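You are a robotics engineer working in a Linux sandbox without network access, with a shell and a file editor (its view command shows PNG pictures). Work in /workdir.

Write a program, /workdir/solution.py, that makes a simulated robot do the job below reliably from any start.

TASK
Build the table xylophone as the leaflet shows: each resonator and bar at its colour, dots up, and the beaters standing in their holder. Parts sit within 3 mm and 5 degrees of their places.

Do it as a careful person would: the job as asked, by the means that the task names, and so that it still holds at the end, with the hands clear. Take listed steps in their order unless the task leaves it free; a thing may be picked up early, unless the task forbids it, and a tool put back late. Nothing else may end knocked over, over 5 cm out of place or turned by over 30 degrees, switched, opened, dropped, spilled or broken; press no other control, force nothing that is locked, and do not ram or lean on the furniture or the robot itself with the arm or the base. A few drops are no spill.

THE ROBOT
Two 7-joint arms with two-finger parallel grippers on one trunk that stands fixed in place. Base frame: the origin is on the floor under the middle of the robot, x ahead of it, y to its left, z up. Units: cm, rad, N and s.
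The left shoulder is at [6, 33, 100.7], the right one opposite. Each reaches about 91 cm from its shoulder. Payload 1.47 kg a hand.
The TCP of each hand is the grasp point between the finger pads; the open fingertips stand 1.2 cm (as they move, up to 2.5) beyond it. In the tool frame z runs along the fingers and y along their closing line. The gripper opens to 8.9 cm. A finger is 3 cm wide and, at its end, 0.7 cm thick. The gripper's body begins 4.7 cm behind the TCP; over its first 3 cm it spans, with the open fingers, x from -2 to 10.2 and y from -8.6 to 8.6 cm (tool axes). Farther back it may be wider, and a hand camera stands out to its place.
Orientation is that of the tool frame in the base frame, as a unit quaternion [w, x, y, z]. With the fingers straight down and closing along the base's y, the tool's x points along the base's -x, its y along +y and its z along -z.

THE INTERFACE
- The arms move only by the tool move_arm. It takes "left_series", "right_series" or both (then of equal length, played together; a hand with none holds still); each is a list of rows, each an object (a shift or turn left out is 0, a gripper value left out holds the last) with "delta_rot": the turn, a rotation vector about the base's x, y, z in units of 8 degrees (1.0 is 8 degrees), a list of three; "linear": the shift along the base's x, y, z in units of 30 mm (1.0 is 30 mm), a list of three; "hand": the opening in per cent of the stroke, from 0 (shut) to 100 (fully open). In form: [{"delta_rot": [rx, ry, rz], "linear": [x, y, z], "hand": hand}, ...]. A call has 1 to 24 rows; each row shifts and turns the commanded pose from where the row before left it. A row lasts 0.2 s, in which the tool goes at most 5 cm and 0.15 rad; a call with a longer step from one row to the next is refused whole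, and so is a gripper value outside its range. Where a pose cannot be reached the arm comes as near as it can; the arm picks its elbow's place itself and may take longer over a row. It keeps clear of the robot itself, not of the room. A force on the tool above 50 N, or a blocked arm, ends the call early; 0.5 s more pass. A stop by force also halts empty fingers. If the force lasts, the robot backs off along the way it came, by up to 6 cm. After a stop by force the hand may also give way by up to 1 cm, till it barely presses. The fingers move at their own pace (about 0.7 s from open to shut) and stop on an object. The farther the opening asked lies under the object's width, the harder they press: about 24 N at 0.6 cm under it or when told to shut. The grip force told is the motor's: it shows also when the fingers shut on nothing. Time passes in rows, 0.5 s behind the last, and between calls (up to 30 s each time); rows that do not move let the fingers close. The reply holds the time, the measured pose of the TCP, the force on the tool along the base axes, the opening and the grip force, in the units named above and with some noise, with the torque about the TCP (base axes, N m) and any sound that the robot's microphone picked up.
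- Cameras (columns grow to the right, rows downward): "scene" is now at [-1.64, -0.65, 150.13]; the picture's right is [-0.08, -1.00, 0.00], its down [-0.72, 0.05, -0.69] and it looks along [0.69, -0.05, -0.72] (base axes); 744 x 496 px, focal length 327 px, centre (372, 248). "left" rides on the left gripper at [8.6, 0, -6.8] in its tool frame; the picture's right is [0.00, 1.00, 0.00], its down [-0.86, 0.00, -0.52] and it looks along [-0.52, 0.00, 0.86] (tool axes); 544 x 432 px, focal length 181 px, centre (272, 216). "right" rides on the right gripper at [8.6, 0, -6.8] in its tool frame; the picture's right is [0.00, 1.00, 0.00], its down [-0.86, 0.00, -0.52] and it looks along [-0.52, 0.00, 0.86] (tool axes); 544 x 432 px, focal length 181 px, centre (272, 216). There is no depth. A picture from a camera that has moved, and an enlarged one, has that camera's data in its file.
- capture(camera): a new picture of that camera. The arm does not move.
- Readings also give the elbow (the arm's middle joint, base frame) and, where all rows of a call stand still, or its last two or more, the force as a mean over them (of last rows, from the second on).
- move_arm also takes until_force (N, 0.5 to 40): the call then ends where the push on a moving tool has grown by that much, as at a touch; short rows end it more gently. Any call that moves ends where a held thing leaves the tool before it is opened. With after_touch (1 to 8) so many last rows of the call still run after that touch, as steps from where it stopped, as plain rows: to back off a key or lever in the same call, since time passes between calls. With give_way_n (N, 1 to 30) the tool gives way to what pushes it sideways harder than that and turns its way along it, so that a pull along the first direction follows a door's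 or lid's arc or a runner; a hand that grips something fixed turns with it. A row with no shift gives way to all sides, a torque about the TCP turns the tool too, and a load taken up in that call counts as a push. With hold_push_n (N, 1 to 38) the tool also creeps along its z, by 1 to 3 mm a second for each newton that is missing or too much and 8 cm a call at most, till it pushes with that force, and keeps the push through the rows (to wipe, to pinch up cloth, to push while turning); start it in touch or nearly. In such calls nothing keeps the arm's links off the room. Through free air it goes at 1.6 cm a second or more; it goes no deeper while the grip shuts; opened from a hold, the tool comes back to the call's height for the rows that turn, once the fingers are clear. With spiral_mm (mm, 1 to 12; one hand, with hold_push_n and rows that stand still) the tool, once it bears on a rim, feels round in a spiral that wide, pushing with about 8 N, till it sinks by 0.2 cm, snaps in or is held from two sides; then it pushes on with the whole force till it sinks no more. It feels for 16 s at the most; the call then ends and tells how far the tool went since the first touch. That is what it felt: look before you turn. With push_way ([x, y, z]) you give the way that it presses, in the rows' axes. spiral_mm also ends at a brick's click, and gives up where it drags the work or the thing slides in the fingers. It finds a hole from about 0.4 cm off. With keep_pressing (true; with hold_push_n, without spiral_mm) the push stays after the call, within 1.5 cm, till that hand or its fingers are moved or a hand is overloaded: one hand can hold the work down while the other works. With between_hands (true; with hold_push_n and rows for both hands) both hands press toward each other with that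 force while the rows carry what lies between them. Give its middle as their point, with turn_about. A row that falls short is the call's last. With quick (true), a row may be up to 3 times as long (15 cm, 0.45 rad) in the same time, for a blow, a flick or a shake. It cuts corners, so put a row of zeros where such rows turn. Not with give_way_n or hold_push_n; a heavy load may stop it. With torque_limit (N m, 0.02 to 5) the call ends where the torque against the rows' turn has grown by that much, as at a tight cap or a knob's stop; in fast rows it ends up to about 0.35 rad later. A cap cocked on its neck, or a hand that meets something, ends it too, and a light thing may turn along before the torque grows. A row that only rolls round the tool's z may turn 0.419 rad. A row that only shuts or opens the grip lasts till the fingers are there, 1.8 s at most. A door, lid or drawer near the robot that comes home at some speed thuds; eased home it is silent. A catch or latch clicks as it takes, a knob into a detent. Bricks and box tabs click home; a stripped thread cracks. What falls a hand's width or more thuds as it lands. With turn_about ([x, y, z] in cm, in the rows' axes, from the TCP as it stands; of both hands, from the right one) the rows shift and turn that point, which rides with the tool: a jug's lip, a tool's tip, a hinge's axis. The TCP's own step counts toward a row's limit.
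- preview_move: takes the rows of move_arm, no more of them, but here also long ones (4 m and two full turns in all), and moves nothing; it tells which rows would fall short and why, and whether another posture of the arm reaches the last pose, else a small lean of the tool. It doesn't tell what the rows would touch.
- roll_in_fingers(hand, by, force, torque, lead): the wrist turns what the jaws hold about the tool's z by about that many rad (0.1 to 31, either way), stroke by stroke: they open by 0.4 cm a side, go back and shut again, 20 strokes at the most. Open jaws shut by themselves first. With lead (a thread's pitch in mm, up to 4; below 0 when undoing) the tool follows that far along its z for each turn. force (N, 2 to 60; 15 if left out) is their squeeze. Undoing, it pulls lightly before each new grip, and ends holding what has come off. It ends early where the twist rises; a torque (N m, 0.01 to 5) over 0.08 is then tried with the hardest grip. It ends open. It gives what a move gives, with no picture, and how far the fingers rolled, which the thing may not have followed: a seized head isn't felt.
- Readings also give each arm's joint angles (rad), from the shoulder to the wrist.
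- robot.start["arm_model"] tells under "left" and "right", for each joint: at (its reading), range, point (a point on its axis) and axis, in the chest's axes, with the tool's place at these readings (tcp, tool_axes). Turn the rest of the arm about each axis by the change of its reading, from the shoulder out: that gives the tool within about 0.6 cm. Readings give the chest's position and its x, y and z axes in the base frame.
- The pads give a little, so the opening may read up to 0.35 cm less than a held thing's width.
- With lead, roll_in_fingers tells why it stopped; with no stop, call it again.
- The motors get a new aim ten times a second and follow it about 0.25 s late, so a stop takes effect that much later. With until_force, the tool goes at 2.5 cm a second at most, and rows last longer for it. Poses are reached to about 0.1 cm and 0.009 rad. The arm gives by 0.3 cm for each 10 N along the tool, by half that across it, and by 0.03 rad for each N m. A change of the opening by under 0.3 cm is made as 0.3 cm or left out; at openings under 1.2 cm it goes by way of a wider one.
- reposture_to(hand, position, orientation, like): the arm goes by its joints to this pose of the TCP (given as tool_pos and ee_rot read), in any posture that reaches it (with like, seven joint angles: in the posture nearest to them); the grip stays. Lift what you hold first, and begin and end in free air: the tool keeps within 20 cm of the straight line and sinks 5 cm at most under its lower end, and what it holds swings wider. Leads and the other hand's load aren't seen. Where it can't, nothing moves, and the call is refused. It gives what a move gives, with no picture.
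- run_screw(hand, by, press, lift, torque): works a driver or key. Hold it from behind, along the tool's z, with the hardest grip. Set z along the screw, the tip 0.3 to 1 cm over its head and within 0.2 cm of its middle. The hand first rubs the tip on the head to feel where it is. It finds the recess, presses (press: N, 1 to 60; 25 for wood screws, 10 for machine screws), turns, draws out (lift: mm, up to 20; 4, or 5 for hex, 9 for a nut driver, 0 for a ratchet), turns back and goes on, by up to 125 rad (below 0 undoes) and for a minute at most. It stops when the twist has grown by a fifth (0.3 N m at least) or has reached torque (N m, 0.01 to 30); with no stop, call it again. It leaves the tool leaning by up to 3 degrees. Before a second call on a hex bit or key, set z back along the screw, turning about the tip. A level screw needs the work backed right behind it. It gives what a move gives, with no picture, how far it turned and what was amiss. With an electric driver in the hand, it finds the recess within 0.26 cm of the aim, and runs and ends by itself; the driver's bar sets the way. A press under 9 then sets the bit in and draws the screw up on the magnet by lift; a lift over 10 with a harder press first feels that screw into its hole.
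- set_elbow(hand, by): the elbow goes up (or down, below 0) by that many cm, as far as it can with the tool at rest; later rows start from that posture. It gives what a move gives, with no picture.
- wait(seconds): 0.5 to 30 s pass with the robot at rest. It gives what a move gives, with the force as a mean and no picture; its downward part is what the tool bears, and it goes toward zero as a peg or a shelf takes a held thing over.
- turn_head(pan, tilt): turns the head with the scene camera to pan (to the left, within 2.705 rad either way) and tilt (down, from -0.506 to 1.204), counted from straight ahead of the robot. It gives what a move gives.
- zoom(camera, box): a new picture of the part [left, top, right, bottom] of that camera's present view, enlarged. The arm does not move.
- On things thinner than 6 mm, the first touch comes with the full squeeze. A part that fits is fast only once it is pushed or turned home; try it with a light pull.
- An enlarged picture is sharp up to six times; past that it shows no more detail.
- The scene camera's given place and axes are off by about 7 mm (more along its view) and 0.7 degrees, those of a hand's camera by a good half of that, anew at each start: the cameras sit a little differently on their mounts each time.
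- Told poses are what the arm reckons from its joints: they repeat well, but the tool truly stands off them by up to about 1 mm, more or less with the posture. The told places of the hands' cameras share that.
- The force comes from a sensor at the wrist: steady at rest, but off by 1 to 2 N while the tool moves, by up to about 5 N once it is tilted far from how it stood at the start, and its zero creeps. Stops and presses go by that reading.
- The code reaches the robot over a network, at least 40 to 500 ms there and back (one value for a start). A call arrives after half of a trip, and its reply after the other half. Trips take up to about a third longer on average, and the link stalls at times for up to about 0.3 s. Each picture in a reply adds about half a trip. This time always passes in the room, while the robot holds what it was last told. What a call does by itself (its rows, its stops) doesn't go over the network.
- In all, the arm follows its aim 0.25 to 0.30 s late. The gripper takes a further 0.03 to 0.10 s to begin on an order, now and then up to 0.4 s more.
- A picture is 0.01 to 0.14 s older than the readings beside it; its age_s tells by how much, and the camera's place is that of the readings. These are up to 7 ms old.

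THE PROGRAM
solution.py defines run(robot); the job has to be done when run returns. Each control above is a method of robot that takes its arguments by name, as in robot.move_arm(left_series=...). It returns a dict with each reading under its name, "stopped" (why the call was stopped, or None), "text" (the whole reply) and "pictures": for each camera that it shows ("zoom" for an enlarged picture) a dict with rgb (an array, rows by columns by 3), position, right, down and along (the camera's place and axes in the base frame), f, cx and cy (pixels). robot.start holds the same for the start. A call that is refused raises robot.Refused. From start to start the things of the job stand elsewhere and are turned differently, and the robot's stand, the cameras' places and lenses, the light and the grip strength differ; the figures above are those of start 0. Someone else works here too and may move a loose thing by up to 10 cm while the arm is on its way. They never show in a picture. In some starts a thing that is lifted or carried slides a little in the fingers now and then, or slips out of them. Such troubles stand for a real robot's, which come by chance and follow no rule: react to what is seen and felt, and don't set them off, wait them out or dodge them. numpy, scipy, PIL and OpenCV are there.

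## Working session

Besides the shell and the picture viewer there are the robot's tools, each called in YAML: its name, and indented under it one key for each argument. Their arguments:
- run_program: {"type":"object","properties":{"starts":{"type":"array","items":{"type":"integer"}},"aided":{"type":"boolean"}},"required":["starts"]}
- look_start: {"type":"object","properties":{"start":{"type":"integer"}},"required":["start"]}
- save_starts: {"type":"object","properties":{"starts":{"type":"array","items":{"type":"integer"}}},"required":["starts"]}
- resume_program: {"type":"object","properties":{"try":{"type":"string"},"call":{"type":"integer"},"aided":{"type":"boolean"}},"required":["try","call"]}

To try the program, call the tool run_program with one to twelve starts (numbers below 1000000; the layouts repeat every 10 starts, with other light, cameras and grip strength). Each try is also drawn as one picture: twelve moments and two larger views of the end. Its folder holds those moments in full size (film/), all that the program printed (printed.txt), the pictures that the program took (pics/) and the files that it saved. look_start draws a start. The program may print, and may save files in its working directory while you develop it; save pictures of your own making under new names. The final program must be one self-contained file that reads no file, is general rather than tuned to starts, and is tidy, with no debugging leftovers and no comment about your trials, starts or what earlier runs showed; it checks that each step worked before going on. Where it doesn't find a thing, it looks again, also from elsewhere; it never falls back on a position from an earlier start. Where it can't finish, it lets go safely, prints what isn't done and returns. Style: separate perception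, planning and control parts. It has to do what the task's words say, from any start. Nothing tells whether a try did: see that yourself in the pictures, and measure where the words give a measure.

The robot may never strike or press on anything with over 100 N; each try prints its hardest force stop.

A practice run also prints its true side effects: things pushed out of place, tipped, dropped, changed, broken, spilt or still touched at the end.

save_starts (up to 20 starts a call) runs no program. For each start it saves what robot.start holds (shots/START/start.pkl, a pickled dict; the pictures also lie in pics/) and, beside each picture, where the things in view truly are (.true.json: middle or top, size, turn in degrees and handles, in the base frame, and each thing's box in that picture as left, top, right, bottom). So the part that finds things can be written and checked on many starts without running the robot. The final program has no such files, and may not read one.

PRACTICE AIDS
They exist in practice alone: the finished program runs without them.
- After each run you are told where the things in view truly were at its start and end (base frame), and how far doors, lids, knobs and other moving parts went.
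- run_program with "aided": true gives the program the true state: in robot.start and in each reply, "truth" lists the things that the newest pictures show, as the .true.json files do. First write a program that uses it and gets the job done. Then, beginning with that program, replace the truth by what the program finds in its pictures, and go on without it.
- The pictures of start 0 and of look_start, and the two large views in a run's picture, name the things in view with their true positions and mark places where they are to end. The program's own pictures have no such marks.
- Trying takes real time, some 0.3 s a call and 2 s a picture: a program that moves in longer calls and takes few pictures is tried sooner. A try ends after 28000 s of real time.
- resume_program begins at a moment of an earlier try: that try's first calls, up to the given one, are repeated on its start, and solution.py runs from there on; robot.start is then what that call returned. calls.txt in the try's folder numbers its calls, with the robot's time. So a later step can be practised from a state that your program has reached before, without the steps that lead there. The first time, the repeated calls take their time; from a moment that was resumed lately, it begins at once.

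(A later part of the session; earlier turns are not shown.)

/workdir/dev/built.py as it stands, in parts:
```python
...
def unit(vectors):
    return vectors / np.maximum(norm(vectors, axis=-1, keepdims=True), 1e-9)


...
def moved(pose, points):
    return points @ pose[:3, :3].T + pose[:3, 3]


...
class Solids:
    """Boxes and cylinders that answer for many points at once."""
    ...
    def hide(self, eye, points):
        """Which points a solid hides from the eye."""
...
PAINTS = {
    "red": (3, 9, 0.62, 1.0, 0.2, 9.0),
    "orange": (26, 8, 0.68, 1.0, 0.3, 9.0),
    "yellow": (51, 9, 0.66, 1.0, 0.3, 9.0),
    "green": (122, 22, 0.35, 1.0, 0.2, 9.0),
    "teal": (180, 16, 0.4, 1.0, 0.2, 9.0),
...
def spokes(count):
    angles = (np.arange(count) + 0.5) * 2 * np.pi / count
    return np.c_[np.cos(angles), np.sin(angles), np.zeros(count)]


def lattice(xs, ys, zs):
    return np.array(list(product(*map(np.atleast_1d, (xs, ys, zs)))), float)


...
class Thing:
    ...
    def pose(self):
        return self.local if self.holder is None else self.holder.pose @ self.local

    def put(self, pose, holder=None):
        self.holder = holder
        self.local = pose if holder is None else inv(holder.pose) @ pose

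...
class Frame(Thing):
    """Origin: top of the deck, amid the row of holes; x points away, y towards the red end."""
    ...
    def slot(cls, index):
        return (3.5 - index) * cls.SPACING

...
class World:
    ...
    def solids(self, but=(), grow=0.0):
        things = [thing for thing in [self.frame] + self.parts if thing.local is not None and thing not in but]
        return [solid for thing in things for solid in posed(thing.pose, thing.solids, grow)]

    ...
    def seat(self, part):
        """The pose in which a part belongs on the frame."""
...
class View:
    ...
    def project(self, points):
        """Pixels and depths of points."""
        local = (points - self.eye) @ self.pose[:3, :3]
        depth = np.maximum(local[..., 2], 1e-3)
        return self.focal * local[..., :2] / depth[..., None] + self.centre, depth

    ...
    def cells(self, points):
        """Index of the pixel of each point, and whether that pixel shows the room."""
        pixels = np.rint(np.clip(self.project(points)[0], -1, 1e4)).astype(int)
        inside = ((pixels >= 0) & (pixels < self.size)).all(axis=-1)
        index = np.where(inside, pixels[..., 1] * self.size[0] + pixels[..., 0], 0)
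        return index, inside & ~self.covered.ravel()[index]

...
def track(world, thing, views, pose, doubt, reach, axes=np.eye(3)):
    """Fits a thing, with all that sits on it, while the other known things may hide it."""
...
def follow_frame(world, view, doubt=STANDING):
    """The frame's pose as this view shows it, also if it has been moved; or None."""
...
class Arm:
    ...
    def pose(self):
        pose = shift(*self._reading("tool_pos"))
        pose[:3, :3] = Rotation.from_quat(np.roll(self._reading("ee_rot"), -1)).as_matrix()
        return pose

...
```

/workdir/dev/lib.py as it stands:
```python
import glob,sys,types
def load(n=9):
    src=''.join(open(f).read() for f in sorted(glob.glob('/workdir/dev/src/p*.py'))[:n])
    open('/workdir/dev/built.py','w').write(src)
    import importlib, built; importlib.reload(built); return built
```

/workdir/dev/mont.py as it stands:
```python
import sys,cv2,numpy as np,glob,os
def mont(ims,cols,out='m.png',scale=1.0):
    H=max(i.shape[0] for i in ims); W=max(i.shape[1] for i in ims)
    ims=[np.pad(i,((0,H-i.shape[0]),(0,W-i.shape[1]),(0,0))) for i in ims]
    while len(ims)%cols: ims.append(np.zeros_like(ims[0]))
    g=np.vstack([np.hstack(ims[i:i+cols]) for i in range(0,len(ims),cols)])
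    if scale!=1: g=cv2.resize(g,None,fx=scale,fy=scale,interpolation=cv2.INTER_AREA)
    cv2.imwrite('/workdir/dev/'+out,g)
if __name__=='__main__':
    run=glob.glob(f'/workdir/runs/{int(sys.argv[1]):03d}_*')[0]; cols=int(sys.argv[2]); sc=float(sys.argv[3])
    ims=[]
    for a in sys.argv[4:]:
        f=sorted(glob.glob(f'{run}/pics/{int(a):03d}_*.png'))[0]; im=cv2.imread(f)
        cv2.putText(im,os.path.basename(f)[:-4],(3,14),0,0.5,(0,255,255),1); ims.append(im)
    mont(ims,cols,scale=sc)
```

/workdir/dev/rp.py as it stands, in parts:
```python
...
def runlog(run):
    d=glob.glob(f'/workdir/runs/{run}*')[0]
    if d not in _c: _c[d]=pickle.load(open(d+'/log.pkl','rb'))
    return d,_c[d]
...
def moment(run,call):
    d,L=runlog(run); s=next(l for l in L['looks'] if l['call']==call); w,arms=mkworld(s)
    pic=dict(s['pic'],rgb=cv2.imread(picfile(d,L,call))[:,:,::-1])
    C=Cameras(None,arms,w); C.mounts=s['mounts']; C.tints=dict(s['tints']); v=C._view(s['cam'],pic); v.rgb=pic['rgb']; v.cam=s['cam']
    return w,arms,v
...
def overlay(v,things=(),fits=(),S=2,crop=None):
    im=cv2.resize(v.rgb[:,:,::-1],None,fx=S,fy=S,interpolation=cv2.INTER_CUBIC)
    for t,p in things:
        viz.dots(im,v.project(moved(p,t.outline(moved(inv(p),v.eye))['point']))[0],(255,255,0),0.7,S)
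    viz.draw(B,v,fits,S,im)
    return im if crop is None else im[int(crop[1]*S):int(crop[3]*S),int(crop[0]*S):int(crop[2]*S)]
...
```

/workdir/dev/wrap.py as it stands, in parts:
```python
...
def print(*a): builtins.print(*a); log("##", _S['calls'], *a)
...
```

```bash
cd /workdir/dev; cat > t28.py <<'E'
from rp import *
ims=[]
for c in (65,67,88):
    w,a,v=moment('020_start25',c); p=w.resonators[1]; w.frame.put(follow_frame(w,v)); seat=w.seat(p); f=track(w,p,[v],seat,p.seated_doubt,0.4)
    px=v.project(seat[:3,3])[0].astype(int); crop=(px[0]-40,px[1]-35,px[0]+40,px[1]+35)
    ims.append(overlay(v,[],[f],S=5,crop=crop))
    pts=moved(f.pose,1.5*spokes(8)); idx,_=v.cells(pts); print(cv2.cvtColor(v.image.reshape(-1,3)[idx][None],cv2.COLOR_RGB2HSV)[0].T)
    pts=moved(f.pose,2.6*spokes(8)-1.4*Z); idx,_=v.cells(pts); print(cv2.cvtColor(v.image.reshape(-1,3)[idx][None],cv2.COLOR_RGB2HSV)[0].T)
mont(ims,3)
E
python3 t28.py
```

```text
[[24.   23.93 24.   24.13 23.67 23.66 23.63 24.  ]
 [ 0.86  0.87  0.88  0.88  0.88  0.87  0.86  0.84]
 [ 1.97  1.9   1.95  1.79  1.68  1.57  1.61  1.84]]
[[32.73 30.44 30.27 30.42 32.   31.88 33.82 34.69]
 [ 0.52  0.63  0.56  0.53  0.55  0.59  0.55  0.58]
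 [ 1.51  0.6   0.9   1.27  1.06  1.03  1.08  1.07]]
[[23.65 23.49 23.6  23.58 23.54 23.67 23.58 23.74]
 [ 0.84  0.83  0.84  0.86  0.83  0.85  0.84  0.84]
 [ 1.83  1.89  1.86  1.78  1.63  1.59  1.64  1.79]]
[[32.64 31.4  28.7  30.84 31.34 31.89 34.41 34.25]
 [ 0.51  0.65  0.52  0.51  0.52  0.57  0.54  0.56]
 [ 1.4   0.56  0.92  1.31  1.21  1.09  1.1   1.11]]
[[24.04 24.11 24.33 24.04 24.13 24.29 24.26 23.34]
 [ 0.76  0.79  0.81  0.83  0.82  0.83  0.79  0.76]
 [ 1.74  1.87  1.93  1.85  1.89  1.76  1.72  1.73]]
[[32.01 27.22 30.89 31.32 31.67 31.48 33.29 33.77]
 [ 0.53  0.72  0.55  0.51  0.49  0.53  0.55  0.61]
 [ 1.41  0.57  1.06  1.45  1.49  1.39  0.99  0.92]]
```

View /workdir/dev/m.png

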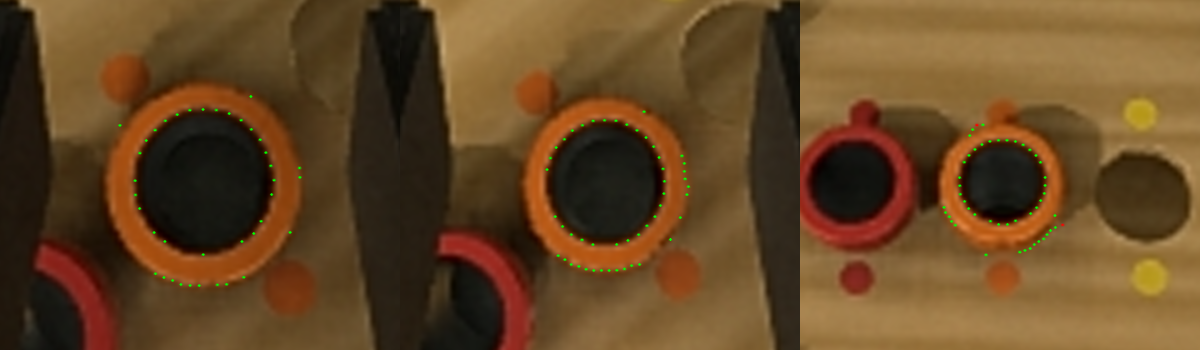

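```bash
cd /workdir/dev; cat > t29.py <<'E'
from rp import *
hsv=lambda c: cv2.cvtColor(np.array(c,np.float32).reshape(1,1,3),cv2.COLOR_RGB2HSV)[0,0]
for d in sorted(glob.glob('/workdir/runs/0[12]*')):
    run=d.split('/')[-1]
    if int(run[:3])<17 or run[:3]=='019': continue
    try: _,L=runlog(run)
    except Exception: continue
    if not L['states'] or L['looks'][0]['call']>30: continue
    s0=L['states'][min(L['states'])]; out=[]
    for cam in ('scene','left','right'):
        cs=[l['call'] for l in L['looks'] if l['cam']==cam and l['call']<s0['call']-3]; w,a,v=moment(run,cs[-1] if cam=='scene' and 0 else cs[1] if cam=='scene' else cs[0])
        F=s0['things'][0][0]; v.pose=v.told@s0['mounts'][cam]
        i,sh=v.cells(moved(F,lattice((-6.6,-4.5,4.5,6.6),np.linspace(-15,15,31),0))); c=np.median(v.image.reshape(-1,3)[i[sh]],0)
        i,sh=v.cells(moved(F,lattice((-2.5,2.5),Frame.slot(1),0))); o=np.median(v.image.reshape(-1,3)[i[sh]],0)
        h=hsv(c); t=s0['tints'][cam]; out.append(f"{h[0]:.0f} {h[1]:.2f} {h[2]:.1f} o{hsv(o)[0]:.0f} t{t[0]/t[1]:.2f},{t[2]/t[1]:.2f},{t[1]:.0f}")
    print(run,' | '.join(out))
E
python3 t29.py
```

```text
018_start21 39 0.44 1.5 o29 t0.98,0.94,119 | 35 0.48 1.4 o26 t0.99,0.94,122 | 36 0.49 1.5 o27 t1.00,0.93,123
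018_start23 37 0.45 1.6 o27 t0.97,0.94,127 | 33 0.48 1.5 o24 t0.96,0.93,122 | 34 0.51 1.5 o25 t0.94,0.94,118
018_start24 35 0.49 1.6 o26 t0.96,0.92,100 | 34 0.48 1.5 o24 t0.96,0.92,117 | 34 0.52 1.5 o24 t0.95,0.88,100
018_start25 33 0.51 1.8 o25 t0.95,0.90,69 | 34 0.55 1.5 o23 t0.98,0.91,80 | 34 0.52 1.7 o24 t0.96,0.91,81
018_start26 35 0.49 1.7 o26 t0.98,0.92,96 | 34 0.48 1.5 o23 t0.95,0.98,119 | 34 0.52 1.5 o24 t0.96,0.97,97
018_start27 35 0.49 1.7 o26 t0.93,0.95,102 | 33 0.49 1.5 o23 t0.94,0.95,112 | 34 0.52 1.6 o25 t0.98,0.91,87
020_start25 34 0.51 1.8 o25 t0.95,0.91,69 | 34 0.56 1.5 o23 t0.98,0.90,80 | 34 0.51 1.7 o24 t0.96,0.90,81
020_start27 35 0.49 1.7 o26 t0.93,0.95,102 | 33 0.49 1.5 o23 t0.94,0.95,112 | 34 0.53 1.6 o24 t0.97,0.91,87
020_start28 36 0.47 1.6 o27 t1.01,0.89,95 | 35 0.46 1.6 o25 t1.02,0.90,104 | 34 0.52 1.6 o25 t1.02,0.87,89
020_start29 37 0.47 1.5 o28 t0.96,0.91,102 | 34 0.49 1.4 o25 t0.94,0.93,111 | 35 0.51 1.4 o25 t0.94,0.94,119
```

```bash
cd /workdir/dev; cat > t30.py <<'E'
from rp import *
from collections import defaultdict
D=defaultdict(list)
for d in sorted(glob.glob('/workdir/runs/0[12]*')):
    run=d.split('/')[-1]
    if int(run[:3])<18 or run[:3]=='019': continue
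    _,L=runlog(run); c0=min(L['states'])
    for l in [l for l in L['looks'] if l['call']>c0 and (l['cam']!='scene' or l['pic']['f']>400)][:170:4]:
        w,a,v=moment(run,l['call']); S=Solids(w.solids((),-0.1)+v.blockers)
        for t in [w.frame]+w.parts:
            if t.local is None: continue
            for p in t.patches:
                if not p.present: continue
                pts=moved(t.pose,p.points); i,sh=v.cells(pts); sh&=v.project(pts)[1]/v.focal<0.11
                if p.normals is not None: sh&=((np.broadcast_to(p.normals,p.points.shape)@t.pose[:3,:3].T)*unit(v.eye-pts)).sum(1)>0.4; sh&=~S.hide(v.eye,pts)
                elif isinstance(t,Beater): sh&=~Solids(w.solids([t])+v.blockers).hide(v.eye,pts)
                if sh.sum()>=2: D[p.paint,type(t).__name__].append(cv2.cvtColor(np.median(v.image.reshape(-1,3)[i[sh]],0)[None,None],cv2.COLOR_RGB2HSV)[0,0])
for k in sorted(D):
    x=np.array(D[k]); m=PAINTS[k[0]][0]; x[:,0]=(x[:,0]-m+180)%360-180+m; q=np.percentile(x,(3,15,50,85,97),axis=0)
    print(f"{k[0]:8s}{k[1][:5]:6s}{len(x):4d} H",q[:,0].round(0),'S',q[:,1],'V',q[[0,2,4],2],PAINTS[k[0]][:5])
E
python3 t30.py | sed 's/  */ /g; s/\. / /g'
```

```text
blue Bar 48 H [221 222 223 226 239.] S [0.46 0.61 0.68 0.72 0.73] V [0.32 1 1.29] (219, 14, 0.42, 1.0, 0.2)
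blue Beate 59 H [215 219 219 220 222.] S [0.55 0.65 0.69 0.72 0.78] V [0.17 0.95 1.28] (219, 14, 0.42, 1.0, 0.2)
blue Frame 52 H [222 223 224 226 227.] S [0.53 0.57 0.64 0.69 0.74] V [0.59 0.87 1.38] (219, 14, 0.42, 1.0, 0.2)
blue Reson 157 H [194 222 224 239 383.] S [0.21 0.45 0.62 0.71 0.75] V [0.1 0.87 1.35] (219, 14, 0.42, 1.0, 0.2)
felt Rail 186 H [-0 1 2 6 18.] S [0.44 0.49 0.58 0.65 0.7 ] V [0.14 0.76 0.99] (0, 9, 0.45, 0.8, 0.25)
green Bar 55 H [102 112 118 120 121.] S [0.41 0.48 0.52 0.55 0.63] V [0.45 0.89 1.19] (122, 22, 0.35, 1.0, 0.2)
green Frame 37 H [112 116 118 120 121.] S [0.44 0.46 0.51 0.61 0.65] V [0.32 0.72 1.15] (122, 22, 0.35, 1.0, 0.2)
green Reson 178 H [ 22 49 113 120 159.] S [0.43 0.49 0.58 0.74 0.89] V [0.06 0.61 1.16] (122, 22, 0.35, 1.0, 0.2)
grey Reson 24 H [-166 -158 -149 -140 167.] S [0.02 0.03 0.05 0.05 0.07] V [0.41 0.63 0.76] (0, 180, 0.0, 0.18, 0.35)
orange Bar 55 H [20 23 24 26 28.] S [0.73 0.79 0.82 0.86 0.9 ] V [0.55 1.44 1.73] (26, 8, 0.68, 1.0, 0.3)
orange Frame 24 H [18 22 23 24 26.] S [0.79 0.8 0.83 0.85 0.9 ] V [0.54 1.47 1.82] (26, 8, 0.68, 1.0, 0.3)
orange Reson 152 H [19 22 24 26 37.] S [0.66 0.79 0.85 0.95 0.97] V [0.11 1.1 1.85] (26, 8, 0.68, 1.0, 0.3)
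pink Bar 45 H [335 340 344 348 353.] S [0.31 0.37 0.42 0.44 0.5 ] V [0.51 1.39 1.75] (343, 20, 0.2, 0.54, 0.28)
pink Frame 44 H [337 342 344 345 349.] S [0.34 0.39 0.42 0.44 0.46] V [0.7 0.99 1.95] (343, 20, 0.2, 0.54, 0.28)
pink Reson 318 H [333 343 350 360 376.] S [0.33 0.37 0.49 0.61 0.7 ] V [0.14 0.68 1.8 ] (343, 20, 0.2, 0.54, 0.28)
purple Bar 50 H [268 269 270 272 275.] S [0.48 0.53 0.56 0.59 0.6 ] V [0.38 0.9 1.2 ] (267, 18, 0.35, 1.0, 0.14)
purple Frame 41 H [265 267 269 272 305.] S [0.39 0.45 0.5 0.58 0.59] V [0.49 0.64 1.17] (267, 18, 0.35, 1.0, 0.14)
purple Reson 200 H [233 267 271 302 370.] S [0.35 0.44 0.52 0.6 0.67] V [0.14 0.81 1.33] (267, 18, 0.35, 1.0, 0.14)
red Bar 59 H [3 3 4 4 7.] S [0.69 0.72 0.75 0.8 0.83] V [0.35 1.21 1.44] (3, 9, 0.62, 1.0, 0.2)
red Frame 30 H [2 2 3 4 8.] S [0.71 0.72 0.74 0.79 0.87] V [0.18 1.12 1.28] (3, 9, 0.62, 1.0, 0.2)
red Reson 183 H [ 2 4 5 13 22.] S [0.64 0.73 0.84 0.91 0.94] V [0.13 0.9 1.53] (3, 9, 0.62, 1.0, 0.2)
rosewoodBar 525 H [19 21 23 24 26.] S [0.4 0.47 0.52 0.56 0.6 ] V [0.47 0.62 0.85] (22, 11, 0.3, 0.65, 0.2)
teal Bar 45 H [175 179 182 184 184.] S [0.43 0.57 0.67 0.74 0.77] V [0.29 0.86 1.23] (180, 16, 0.4, 1.0, 0.2)
teal Frame 48 H [ 90 181 183 184 184.] S [0.49 0.56 0.65 0.7 0.75] V [0.5 0.81 1.21] (180, 16, 0.4, 1.0, 0.2)
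teal Reson 180 H [ 21 139 182 184 185.] S [0.32 0.52 0.67 0.76 0.82] V [0.07 0.81 1.26] (180, 16, 0.4, 1.0, 0.2)
wood Beate 122 H [37 39 40 41 43.] S [0.33 0.38 0.43 0.48 0.54] V [0.82 1.24 1.74] (41, 8, 0.28, 0.62, 0.55)
wood Frame 154 H [30 32 34 35 37.] S [0.34 0.41 0.5 0.55 0.6 ] V [0.67 1.32 1.7 ] (41, 8, 0.28, 0.62, 0.55)
wood Rail 312 H [29 32 33 35 36.] S [0.37 0.43 0.5 0.58 0.68] V [0.51 1.13 1.58] (41, 8, 0.28, 0.62, 0.55)
yellow Bar 57 H [45 47 48 49 50.] S [0.72 0.76 0.81 0.86 0.9 ] V [0.51 1.45 1.78] (51, 9, 0.66, 1.0, 0.3)
yellow Frame 36 H [23 45 47 49 50.] S [0.73 0.76 0.8 0.85 0.91] V [0.24 1.41 1.84] (51, 9, 0.66, 1.0, 0.3)
yellow Reson 148 H [22 43 47 50 79.] S [0.56 0.74 0.81 0.93 0.96] V [0.11 1.35 2 ] (51, 9, 0.66, 1.0, 0.3)
```

```bash
cd /workdir/dev; wc -l src/*; cat src/p2_things*; cat t27.py; cat ed.py
```

```text
  150 src/p1_geometry.py
  403 src/p2_things.py
  361 src/p3_perception.py
  395 src/p4_planning.py
  153 src/p5_control.py
  381 src/p6_job.py
 1843 total

# ======================================================================================
# Models of the things
# ======================================================================================

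COLOURS = ("red", "orange", "yellow", "green", "teal", "blue", "purple", "pink")

# Hue and its tolerance, then the ranges of saturation and of brightness (the table's is 1).
PAINTS = {
    "red": (3, 9, 0.62, 1.0, 0.2, 9.0),
    "orange": (26, 8, 0.68, 1.0, 0.3, 9.0),
    "yellow": (51, 9, 0.66, 1.0, 0.3, 9.0),
    "green": (122, 22, 0.35, 1.0, 0.2, 9.0),
    "teal": (180, 16, 0.4, 1.0, 0.2, 9.0),
    "blue": (219, 14, 0.42, 1.0, 0.2, 9.0),
    "purple": (267, 18, 0.35, 1.0, 0.14, 9.0),
    "pink": (343, 20, 0.2, 0.54, 0.28, 9.0),
    "wood": (41, 8, 0.28, 0.62, 0.55, 9.0),
    "rosewood": (22, 11, 0.3, 0.65, 0.2, 1.1),
    "felt": (0, 9, 0.45, 0.8, 0.25, 1.3),
    "grey": (0, 180, 0.0, 0.18, 0.35, 9.0),
    "dark": (0, 180, 0.0, 1.0, 0.0, 0.35),
}
PAINT_NAMES = list(PAINTS)

# A point of an outline; inward leads from it to the middle of the painted patch.
EDGE = np.dtype([("point", float, 3), ("along", float, 3), ("inward", float, 3), ("paint", int)])
# Points that show a paint (or, unless present, anything else) where their normals face the eye.
Patch = namedtuple("Patch", "points normals paint present")


def edges(points, along, inward, paint):
    result = np.empty(len(points), EDGE)
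    result["point"], result["along"], result["inward"] = points, along, inward
    result["paint"] = PAINT_NAMES.index(paint)
    return result


def moved_edges(pose, outline):
    result = outline.copy()
    result["point"] = moved(pose, outline["point"])
    for field in ("along", "inward"):
        result[field] = outline[field] @ pose[:3, :3].T
    return result


def spokes(count):
    angles = (np.arange(count) + 0.5) * 2 * np.pi / count
    return np.c_[np.cos(angles), np.sin(angles), np.zeros(count)]


def lattice(xs, ys, zs):
    return np.array(list(product(*map(np.atleast_1d, (xs, ys, zs)))), float)


def line_edges(start, end, inward, paint, spacing=0.5):
    count = max(int(norm(end - start) / spacing), 3)
    shares = np.linspace(0, 1, count + 2)[1:-1, None]
    return edges(start + shares * (end - start), unit(end - start), inward, paint)


def ring_edges(eye, centre, radius, paint, count=16, outside=False):
    """A circle on a face that looks up, with the paint inside or outside it; none at a grazing view."""
    out = spokes(count if unit(eye - centre)[2] > 0.3 else 0)
    return edges(centre + radius * out, np.cross(Z, out), (radius if outside else -radius) * out, paint)


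def silhouette(eye, solid, paint, spacing=0.5):
    """The outline of a solid as the eye sees it."""
    eye, half, found = moved(inv(solid.pose), eye), solid.half, []
    if solid.round:
        radius, out = half[0], spokes(int(12 * half[0] / spacing))
        for side in (-1, 1):
            rim = out[(out @ eye > radius) != (side * eye[2] > half[2])]
            points = radius * rim + side * half[2] * Z
            found.append(edges(points, np.cross(Z, rim), -points, paint))
            if norm(eye[:2]) > 1.05 * radius:
                angle = np.arctan2(eye[1], eye[0]) + side * np.arccos(radius / norm(eye[:2]))
                flank = radius * np.array([np.cos(angle), np.sin(angle), 0])
                found.append(line_edges(flank - half * Z, flank + half * Z, -flank, paint, spacing))
    else:
        for axis, first, second in product(range(3), (-1, 1), (-1, 1)):
            signs = np.roll([0, first, second], axis)
            if (signs * eye > half).sum() == 1:
                reach = half * (signs == 0)
                found.append(line_edges(signs * half - reach, signs * half + reach, -signs * half, paint, spacing))
    return moved_edges(solid.pose, np.concatenate(found or [np.empty(0, EDGE)]))


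def ball_edges(eye, radius, paint):
    towards, sine = unit(eye), radius / norm(eye)
    across = unit(np.cross(towards, np.eye(3)[np.abs(towards).argmin()]))
    out = spokes(32) @ np.array([across, np.cross(towards, across), towards])
    points = radius * (sine * towards + np.sqrt(1 - sine ** 2) * out)
    return edges(points, np.cross(towards, out), -points, paint)


def yawed(rest, yaws):
    return [turn(Z, yaw) @ rest for yaw in yaws]


class Thing:
    """A rigid thing whose pose is kept relative to its holder: None, the frame or an arm.

    Each kind gives its solids, its outline, the patches that tell it from other things, a
    key point with its paint, and its rests: how it can lie on a table at height zero.
    A part also gives:
    lays           the rests, turned in various ways, in which it may be put down on its way
    twists         the turns about its z that leave it as it was
    mating_points  where it first meets its seat
    entry          how far above its seat it begins to engage
    hold           how far it must have engaged to be let go
    drop           from how high above its seat it may be let go
    held_doubt     how far off it may be in the fingers, and seated_doubt in its seat
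    seated_gap     how far from its seat it may be seen and still count as seated
    """

    seated_doubt, seated_gap, hold = (0.3, 0.3, 0.05, 0.2, 0.2, 2.0), 0.28, 0.8

    def __init__(self, name, kind=None):
        self.name, self.kind, self.holder, self.local = name, kind or name, None, None

    @property
    def pose(self):
        return self.local if self.holder is None else self.holder.pose @ self.local

    def put(self, pose, holder=None):
        self.holder = holder
        self.local = pose if holder is None else inv(holder.pose) @ pose

    def forget(self):
        self.holder = self.local = None

    def like(self, pose, model):
        """Of all the poses that look the same as pose, the one nearest to the model."""
        relative = inv(pose) @ model
        angle = np.degrees(np.arctan2(relative[1, 0] - relative[0, 1], relative[0, 0] + relative[1, 1]))
        period = 360 / len(self.twists)
        return pose @ turn(Z, angle if period < 90 else period * round(angle / period))


class Frame(Thing):
    """Origin: top of the deck, amid the row of holes; x points away, y towards the red end."""

    HEIGHT, SPACING, DOT_X = 9.44, 4.2, 2.5
    POSTS = ((5.66, 17.39), (3.84, -17.39))
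    HOLDER_HOLE, HOLDER_DEPTH = np.array([3.6, -21.1, -3.0]), 5.0

    def __init__(self):
        super().__init__("frame")
        self.deck = box((-7.38, 7.38), (-19.0, 19.0), (-0.62, 0))
        self.solids = [self.deck, box((-7.3, 7.3), (-18.6, 18.6), (-8.3, -0.62)),
                       box((-7.8, 7.8), (-23.0, 19.4), (-self.HEIGHT, -8.3)),
                       box((-6.0, 6.0), (-22.6, -19.6), (-8.3, self.HOLDER_HOLE[2]))]
        self.solids += [cylinder(0.3, (0, 1.28), side * x, y) for x, y in self.POSTS for side in (-1, 1)]
        self.patches = [Patch(lattice((-self.DOT_X, self.DOT_X), self.slot(k), 0), Z, colour, True)
                        for k, colour in enumerate(COLOURS)]
        self.patches.append(Patch(lattice((-6.8, 6.8), np.linspace(-18, 18, 7), 0), Z, "wood", True))
        self.key = np.array([self.DOT_X, self.slot(4), 0]), COLOURS[4]
        self.rests, self.twists = [shift(z=self.HEIGHT)], (0,)
        self.leaflet_space = posed(shift(12.5) @ turn(Y, 12), [box((0, 25), (-30, 30), (0, 32))])

    @classmethod
    def slot(cls, index):
        return (3.5 - index) * cls.SPACING

    def outline(self, eye):
        found = [silhouette(eye, self.deck, "wood", 1.0)]
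        for side in (-1, 1):
            found.append(ring_edges(eye, self.HOLDER_HOLE * (side, 1, 1), 0.5, "dark", 40))
            found += [ring_edges(eye, np.array([side * self.DOT_X, self.slot(k), 0]), 0.5, colour)
                      for k, colour in enumerate(COLOURS)]
        return np.concatenate(found)


class Resonator(Thing):
    """Origin: middle of the collar's top; z points up."""

    LENGTHS = (8.2, 7.3, 6.5, 6.1, 5.4, 4.8, 4.3, 4.0)
    RADIUS, TUBE, MOUTH, COLLAR = 1.74, 1.4, 1.26, 1.4
    held_doubt = (0.3, 0.1, 0.3, 0.3, 0.5, 0.3)

    def __init__(self, index):
        super().__init__(f"{COLOURS[index]} resonator")
        self.index, self.colour, self.length = index, COLOURS[index], self.LENGTHS[index]
        self.solids = [cylinder(self.RADIUS, (-self.COLLAR, -0.06)), cylinder(self.TUBE, (-self.length, -self.COLLAR))]
        out = spokes(16)
        self.patches = [Patch(1.5 * out, Z, self.colour, True), Patch(0.8 * out, Z, self.colour, False),
                        Patch(self.RADIUS * out - 0.3 * Z, out, self.colour, True),
                        Patch(self.RADIUS * out - 1.1 * Z, out, self.colour, True),
                        Patch(2.4 * out + 0.8 * Z, None, self.colour, False),
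                        Patch(self.TUBE * out - (self.length - 0.5) * Z, out, "grey", True)]
        self.key = np.array([1.6, 0, -0.3]), self.colour
        slope = np.degrees(np.arctan2(self.RADIUS - self.TUBE, self.length - self.COLLAR))
        self.rests = [shift(z=self.length), shift(z=self.RADIUS + 0.08) @ turn(Y, slope - 90)]
        self.lays = self.rests[:1] + yawed(self.rests[1], range(-80, 81, 40))
        self.twists, self.entry = range(0, 360, 10), self.length - self.COLLAR
        self.drop = min(self.entry - 0.8, 2.6)

    def mating_points(self):
        return np.array([-self.length * Z])

    def outline(self, eye):
        return np.concatenate([silhouette(eye, self.solids[0], self.colour, 0.3),
                               silhouette(eye, self.solids[1], "grey"),
                               ring_edges(eye, np.zeros(3), self.MOUTH, self.colour, 32, outside=True)])


class Rail(Thing):
    """Origin: middle of the underside; y runs along it."""

    HALF_LENGTH, HALF_WIDTH, WOOD, FELT, TOP = 18.4, 0.8, 1.7, 1.85, 4.08
    HOLE_Y, PIN_SPACING, PIN = 17.415, 4.206, 0.2
    held_doubt = (0.3, 0.1, 0.2, 0.2, 1.0, 1.0)

    def __init__(self, number):
        super().__init__(f"pin rail {number + 1}", "pin rail")
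        self.solids = [box((-self.HALF_WIDTH, self.HALF_WIDTH), (-self.HALF_LENGTH, self.HALF_LENGTH), (0, self.WOOD)),
                       box((-0.74, 0.74), (-16.6, 16.6), (self.WOOD, self.FELT))]
        self.solids += [cylinder(self.PIN, (self.FELT, self.TOP), y=(k - 3.5) * self.PIN_SPACING) for k in range(8)]
        ys = np.arange(-3, 4) * self.PIN_SPACING
        self.patches = [Patch(lattice(0, np.r_[ys, -16, 16], self.FELT), Z, "felt", True),
                        Patch(lattice((-0.55, 0.55), (-17.9, -17.1, 17.1, 17.9), self.WOOD), Z, "wood", True),
                        Patch(lattice(0, (-19.2, 19.2), self.WOOD), Z, "felt", False)]
        self.patches += [Patch(lattice(side * self.HALF_WIDTH, ys * 1.4, 0.8), side * X, "wood", True) for side in (-1, 1)]
        self.key = self.FELT * Z, "felt"
        self.rests = [np.eye(4)]
        self.lays = yawed(self.rests[0], (-15, 0, 15))
        self.twists, self.entry, self.drop = (0, 180), 1.3, 0.15

    def mating_points(self):
        return lattice(0, (-self.HOLE_Y, self.HOLE_Y), 0)

    def outline(self, eye):
        wood = silhouette(eye, self.solids[0], "wood")
        beside_felt = (wood["point"][:, 2] > self.WOOD - 0.01) & (np.abs(wood["point"][:, 1]) < 16.7)
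        found = [wood[~beside_felt], silhouette(eye, self.solids[1], "felt")]
        found += [silhouette(eye, pin, "grey", 0.4) for pin in self.solids[2:]]
        found += [ring_edges(eye, np.array([0, y, self.WOOD]), 0.37, "wood", outside=True)
                  for y in (-self.HOLE_Y, self.HOLE_Y)]
        return np.concatenate(found)


class Bar(Thing):
    """Origin: middle of the dot; x runs along it, away from the player."""

    HALF_WIDTH, THICKNESS, DOT = 1.6, 1.4, 1.17
    held_doubt = (0.3, 0.1, 0.2, 0.3, 1.5, 0.3)

    def __init__(self, index):
        super().__init__(f"{COLOURS[index]} bar")
        self.index, self.colour = index, COLOURS[index]
        half = self.half_length = 10.0 - 0.4 * index
        self.hole_x = 0.552 * half
        self.solids = [box((-half, half), (-self.HALF_WIDTH, self.HALF_WIDTH), (-self.THICKNESS, 0))]
        ends = box((half - 2, half + 1), (-self.HALF_WIDTH - 1, self.HALF_WIDTH + 1), (-self.THICKNESS - 1, -0.2))
        self.keep_out = [ends] + posed(turn(Z, 180), [ends])
        xs = np.array([-half + 0.5, -0.72 * half, -2.2, 2.2, 0.72 * half, half - 0.5])
        self.patches = [Patch(0.92 * spokes(12), Z, self.colour, True),
                        Patch(lattice(xs, (-1.1, 1.1), 0), Z, "rosewood", True)]
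        self.key = 0.92 * Y, self.colour
        self.rests = [shift(z=self.THICKNESS)]
        self.lays = yawed(self.rests[0], range(-45, 46, 15))
        self.twists, self.entry, self.drop = (0,), Rail.TOP - Rail.FELT, 0.45

    def mating_points(self):
        return lattice((-self.hole_x, self.hole_x), 0, -self.THICKNESS)

    def outline(self, eye):
        found = [silhouette(eye, self.solids[0], "rosewood", 0.3), ring_edges(eye, np.zeros(3), self.DOT, self.colour, 40)]
        found += [ring_edges(eye, side * self.hole_x * X, 0.33, "dark") for side in (-1, 1)]
        return np.concatenate(found)


class Beater(Thing):
    """Origin: middle of the ball; the stick runs down -z."""

    BALL, STICK, LENGTH = 1.1, 0.4, 19.05
    held_doubt = (0.1, 0.1, 0.12, 0.4, 1.0, 0.1)
    seated_doubt, seated_gap, hold = (0.5, 0.5, 0.5, 2.0, 2.0, 1.0), 1.3, 2.5

    def __init__(self, number):
        super().__init__(f"beater {number + 1}", "beater")
        self.solids = [cylinder(self.STICK, (-self.LENGTH, -self.BALL)), cylinder(0.9, (-0.9, 0.9))]
        self.patches = [Patch(0.5 * np.r_[np.eye(3), -np.eye(3)], None, "blue", True),
                        Patch(lattice(0, 0, np.linspace(-18.3, -2.5, 16)), None, "wood", True),
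                        Patch(lattice(0, (-1.1, 1.1), np.linspace(-18.3, -2.5, 8)), None, "wood", False)]
        self.key = np.zeros(3), "blue"
        slope = np.degrees(np.arcsin((self.BALL - self.STICK) / self.LENGTH))
        self.rests = [shift(z=self.BALL) @ turn(Y, slope - 90)]
        self.lays = yawed(self.rests[0], range(-80, 81, 20))
        self.twists, self.entry, self.drop = np.arange(0, 360, 7.5), Frame.HOLDER_DEPTH, 1.5

    def mating_points(self):
        return np.array([-self.LENGTH * Z])

    def outline(self, eye):
        return np.concatenate([silhouette(eye, self.solids[0], "wood", 0.3), ball_edges(eye, self.BALL, "blue")])


def finger_tip(width):
    """How far the fingertips stand beyond the TCP at an opening."""
    return np.sqrt(5.5 ** 2 - (width / 2 - 0.9) ** 2) - 3.0


def link(start, end, depth, thickness):
    """A bar of the finger linkage between two points (y, z) of the tool frame."""
    start, end = np.r_[0, start], np.r_[0, end]
    pose = shift(*(start + end) / 2) @ turn(X, np.degrees(np.arctan2(*(end - start)[:0:-1])))
    return Solid(pose, np.array([depth, norm(end - start) + thickness, thickness]) / 2, False)


@lru_cache(maxsize=None)
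def gripper(width):
    """The solids of the fingers and of the rest of the hand at an opening, in the tool frame."""
    tip, half = finger_tip(width), width / 2
    elbow = (half + 4.2 - 0.9 * (width / 8.9) ** 4, tip - 7.5)
    finger = [box((-1.5, 1.5), (half, half + 0.7), (tip - 5.0, tip)),
              box((-1.0, 1.0), (half + 0.7, half + 1.2), (tip - 4.0, tip - 0.9))]
    linkage = [link((half + 0.9, tip - 4.6), elbow, 2.8, 1.3), link(elbow, (4.5, -10.5), 2.0, 1.2),
               link((half + 0.9, tip - 4.8), (1.6, -7.5), 2.8, 1.2)]
    body = [box((-3.0, 3.0), (-5.1, 5.1), (-8.0, -4.7)), box((-3.75, 3.75), (-5.1, 5.1), (-15.0, -8.0)),
            box((-5.6, -3.2), (-2.0, 2.0), (-12.0, -8.4)), cylinder(4.5, (-26.0, -15.0)),
            box((3.7, 10.8), (-1.4, 1.4), (-12.0, -7.0))]
    mirror = turn(Z, 180)
    return finger + posed(mirror, finger), linkage + posed(mirror, linkage) + body


def finger_outline(width):
    """The edges of the finger pads that the hand's own camera sees, in the tool frame."""
    tip, inner, outer = finger_tip(width) - 0.11, width / 2 + 0.03, width / 2 + 0.79
    lines = [((-1.48, inner, tip - 3.0), (-1.48, inner, tip - 0.2), (1, 1, 0)),
             ((-1.3, inner, tip), (1.3, inner, tip), (0, 1, -1)),
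             ((1.48, inner + 0.1, tip), (1.48, outer - 0.15, tip), (-1, 0, -1)),
             ((1.48, outer, tip - 0.1), (1.48, outer, tip - 0.8), (-1, -1, 0))]
    return np.concatenate([line_edges(*np.array(line) * (1, side, 1), "dark", 0.15)
                           for line in lines for side in (-1, 1)])


class World:
    """All that is known about the table: its height and where each thing is."""

    def __init__(self):
        self.table_height, self.frame = None, Frame()
        self.resonators, self.bars = [Resonator(k) for k in range(8)], [Bar(k) for k in range(8)]
        self.rails, self.beaters = [Rail(0), Rail(1)], [Beater(0), Beater(1)]
        self.parts = self.resonators + self.rails + self.bars + self.beaters
        self.seated = {}

    def loose(self):
        return [part for part in self.parts if part.local is not None and part.holder is None]

    def stand_frame(self, pose):
        self.frame.put(levelled(pose))
        self.table_height = pose[2, 3] - Frame.HEIGHT

    def note(self, part, pose):
        """Notes where a loose part lies. A bar's x is to point away, so that its letter reads right."""
        part.put(pose @ turn(Z, 180) if isinstance(part, Bar) and pose[0, 0] < 0 else pose)

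    def note_seated(self, part, pose):
        self.seated[part] = self.side_for(part)
        part.put(pose, self.frame)

    def lost(self):
        return [part for part in self.parts if part.local is None]

    def solids(self, but=(), grow=0.0):
        things = [thing for thing in [self.frame] + self.parts if thing.local is not None and thing not in but]
        return [solid for thing in things for solid in posed(thing.pose, thing.solids, grow)]

    def obstacles(self, but=(), ahead=False):
        """What the hands keep clear of; or, looking ahead, what they will once all bars are on."""
        table = box((45, 115), (-150, 150), (self.table_height - 4, self.table_height))
        solids = self.solids([*but, *self.bars * ahead]) + posed(self.frame.pose, self.frame.leaflet_space) + [table]
        for bar in self.bars:
            if ahead or bar in self.seated:
                solids += posed(self.seat(bar), bar.keep_out + bar.solids * ahead)
        return Solids(solids)

    def side_for(self, part):
        """The seat that a rail or beater takes: 1 for the far one, which comes first, else -1."""
        if part in self.seated:
            return self.seated[part]
        return -1 if any(type(other) is type(part) and side > 0 for other, side in self.seated.items()) else 1

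    def seat(self, part):
        """The pose in which a part belongs on the frame."""
        frame, side = self.frame, self.side_for(part)
        if isinstance(part, Resonator):
            local = shift(0, frame.slot(part.index), part.COLLAR)
        elif isinstance(part, Rail):
            (x_red, y_red), (x_pink, y_pink) = frame.POSTS
            local = shift(side * (x_red + x_pink) / 2) @ turn(Z, -side * np.degrees(np.arctan2(x_red - x_pink, y_red - y_pink)))
        elif isinstance(part, Bar):
            pin = np.array([0, (3.5 - part.index) * Rail.PIN_SPACING, Rail.FELT])
            pins = [moved(rail.local, pin * (1, np.sign(rail.local[1, 1]), 1)) for rail in self.rails]
            near, far = sorted(pins, key=lambda point: point[0])
            local = shift(*(near + far)[:2] / 2, Rail.FELT + part.THICKNESS) @ turn(Z, heading(far - near))
        else:
            local = shift(*frame.HOLDER_HOLE * (side, 1, 1) + (part.LENGTH - frame.HOLDER_DEPTH) * Z)
        return frame.pose @ local

from t9 import *
from rp import runlog,mkworld,named
d,L=runlog(sys.argv[1]); s=L['states'][int(sys.argv[2])] if sys.argv[2]!='end' else L['end']; w,_=mkworld(s); area=s['area']
chains={h:Chain(L['model'][h],np.array(s['read']['chest position'])) for h in HANDS}
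todo=[named(w,n) for n in sys.argv[3:]]
for p in todo: print(p.name,p.pose[:3,3],p.pose[:3,2])
for n in range(7):
    t=time.time(); plan=plan_next(w,chains,todo,area,[])
    if not plan: print('FAIL',time.time()-t); break
    show(plan,t)
    if plan.spot is None: seat(w,plan.part); todo.remove(plan.part)
    else: plan.part.put(plan.spot)
    if not todo: break
def sub(f,a,b):
    import glob
    f=glob.glob(f'/workdir/dev/src/{f}*')[0]
    s=open(f).read(); assert s.count(a)==1,(f,a,s.count(a)); open(f,'w').write(s.replace(a,b))
```

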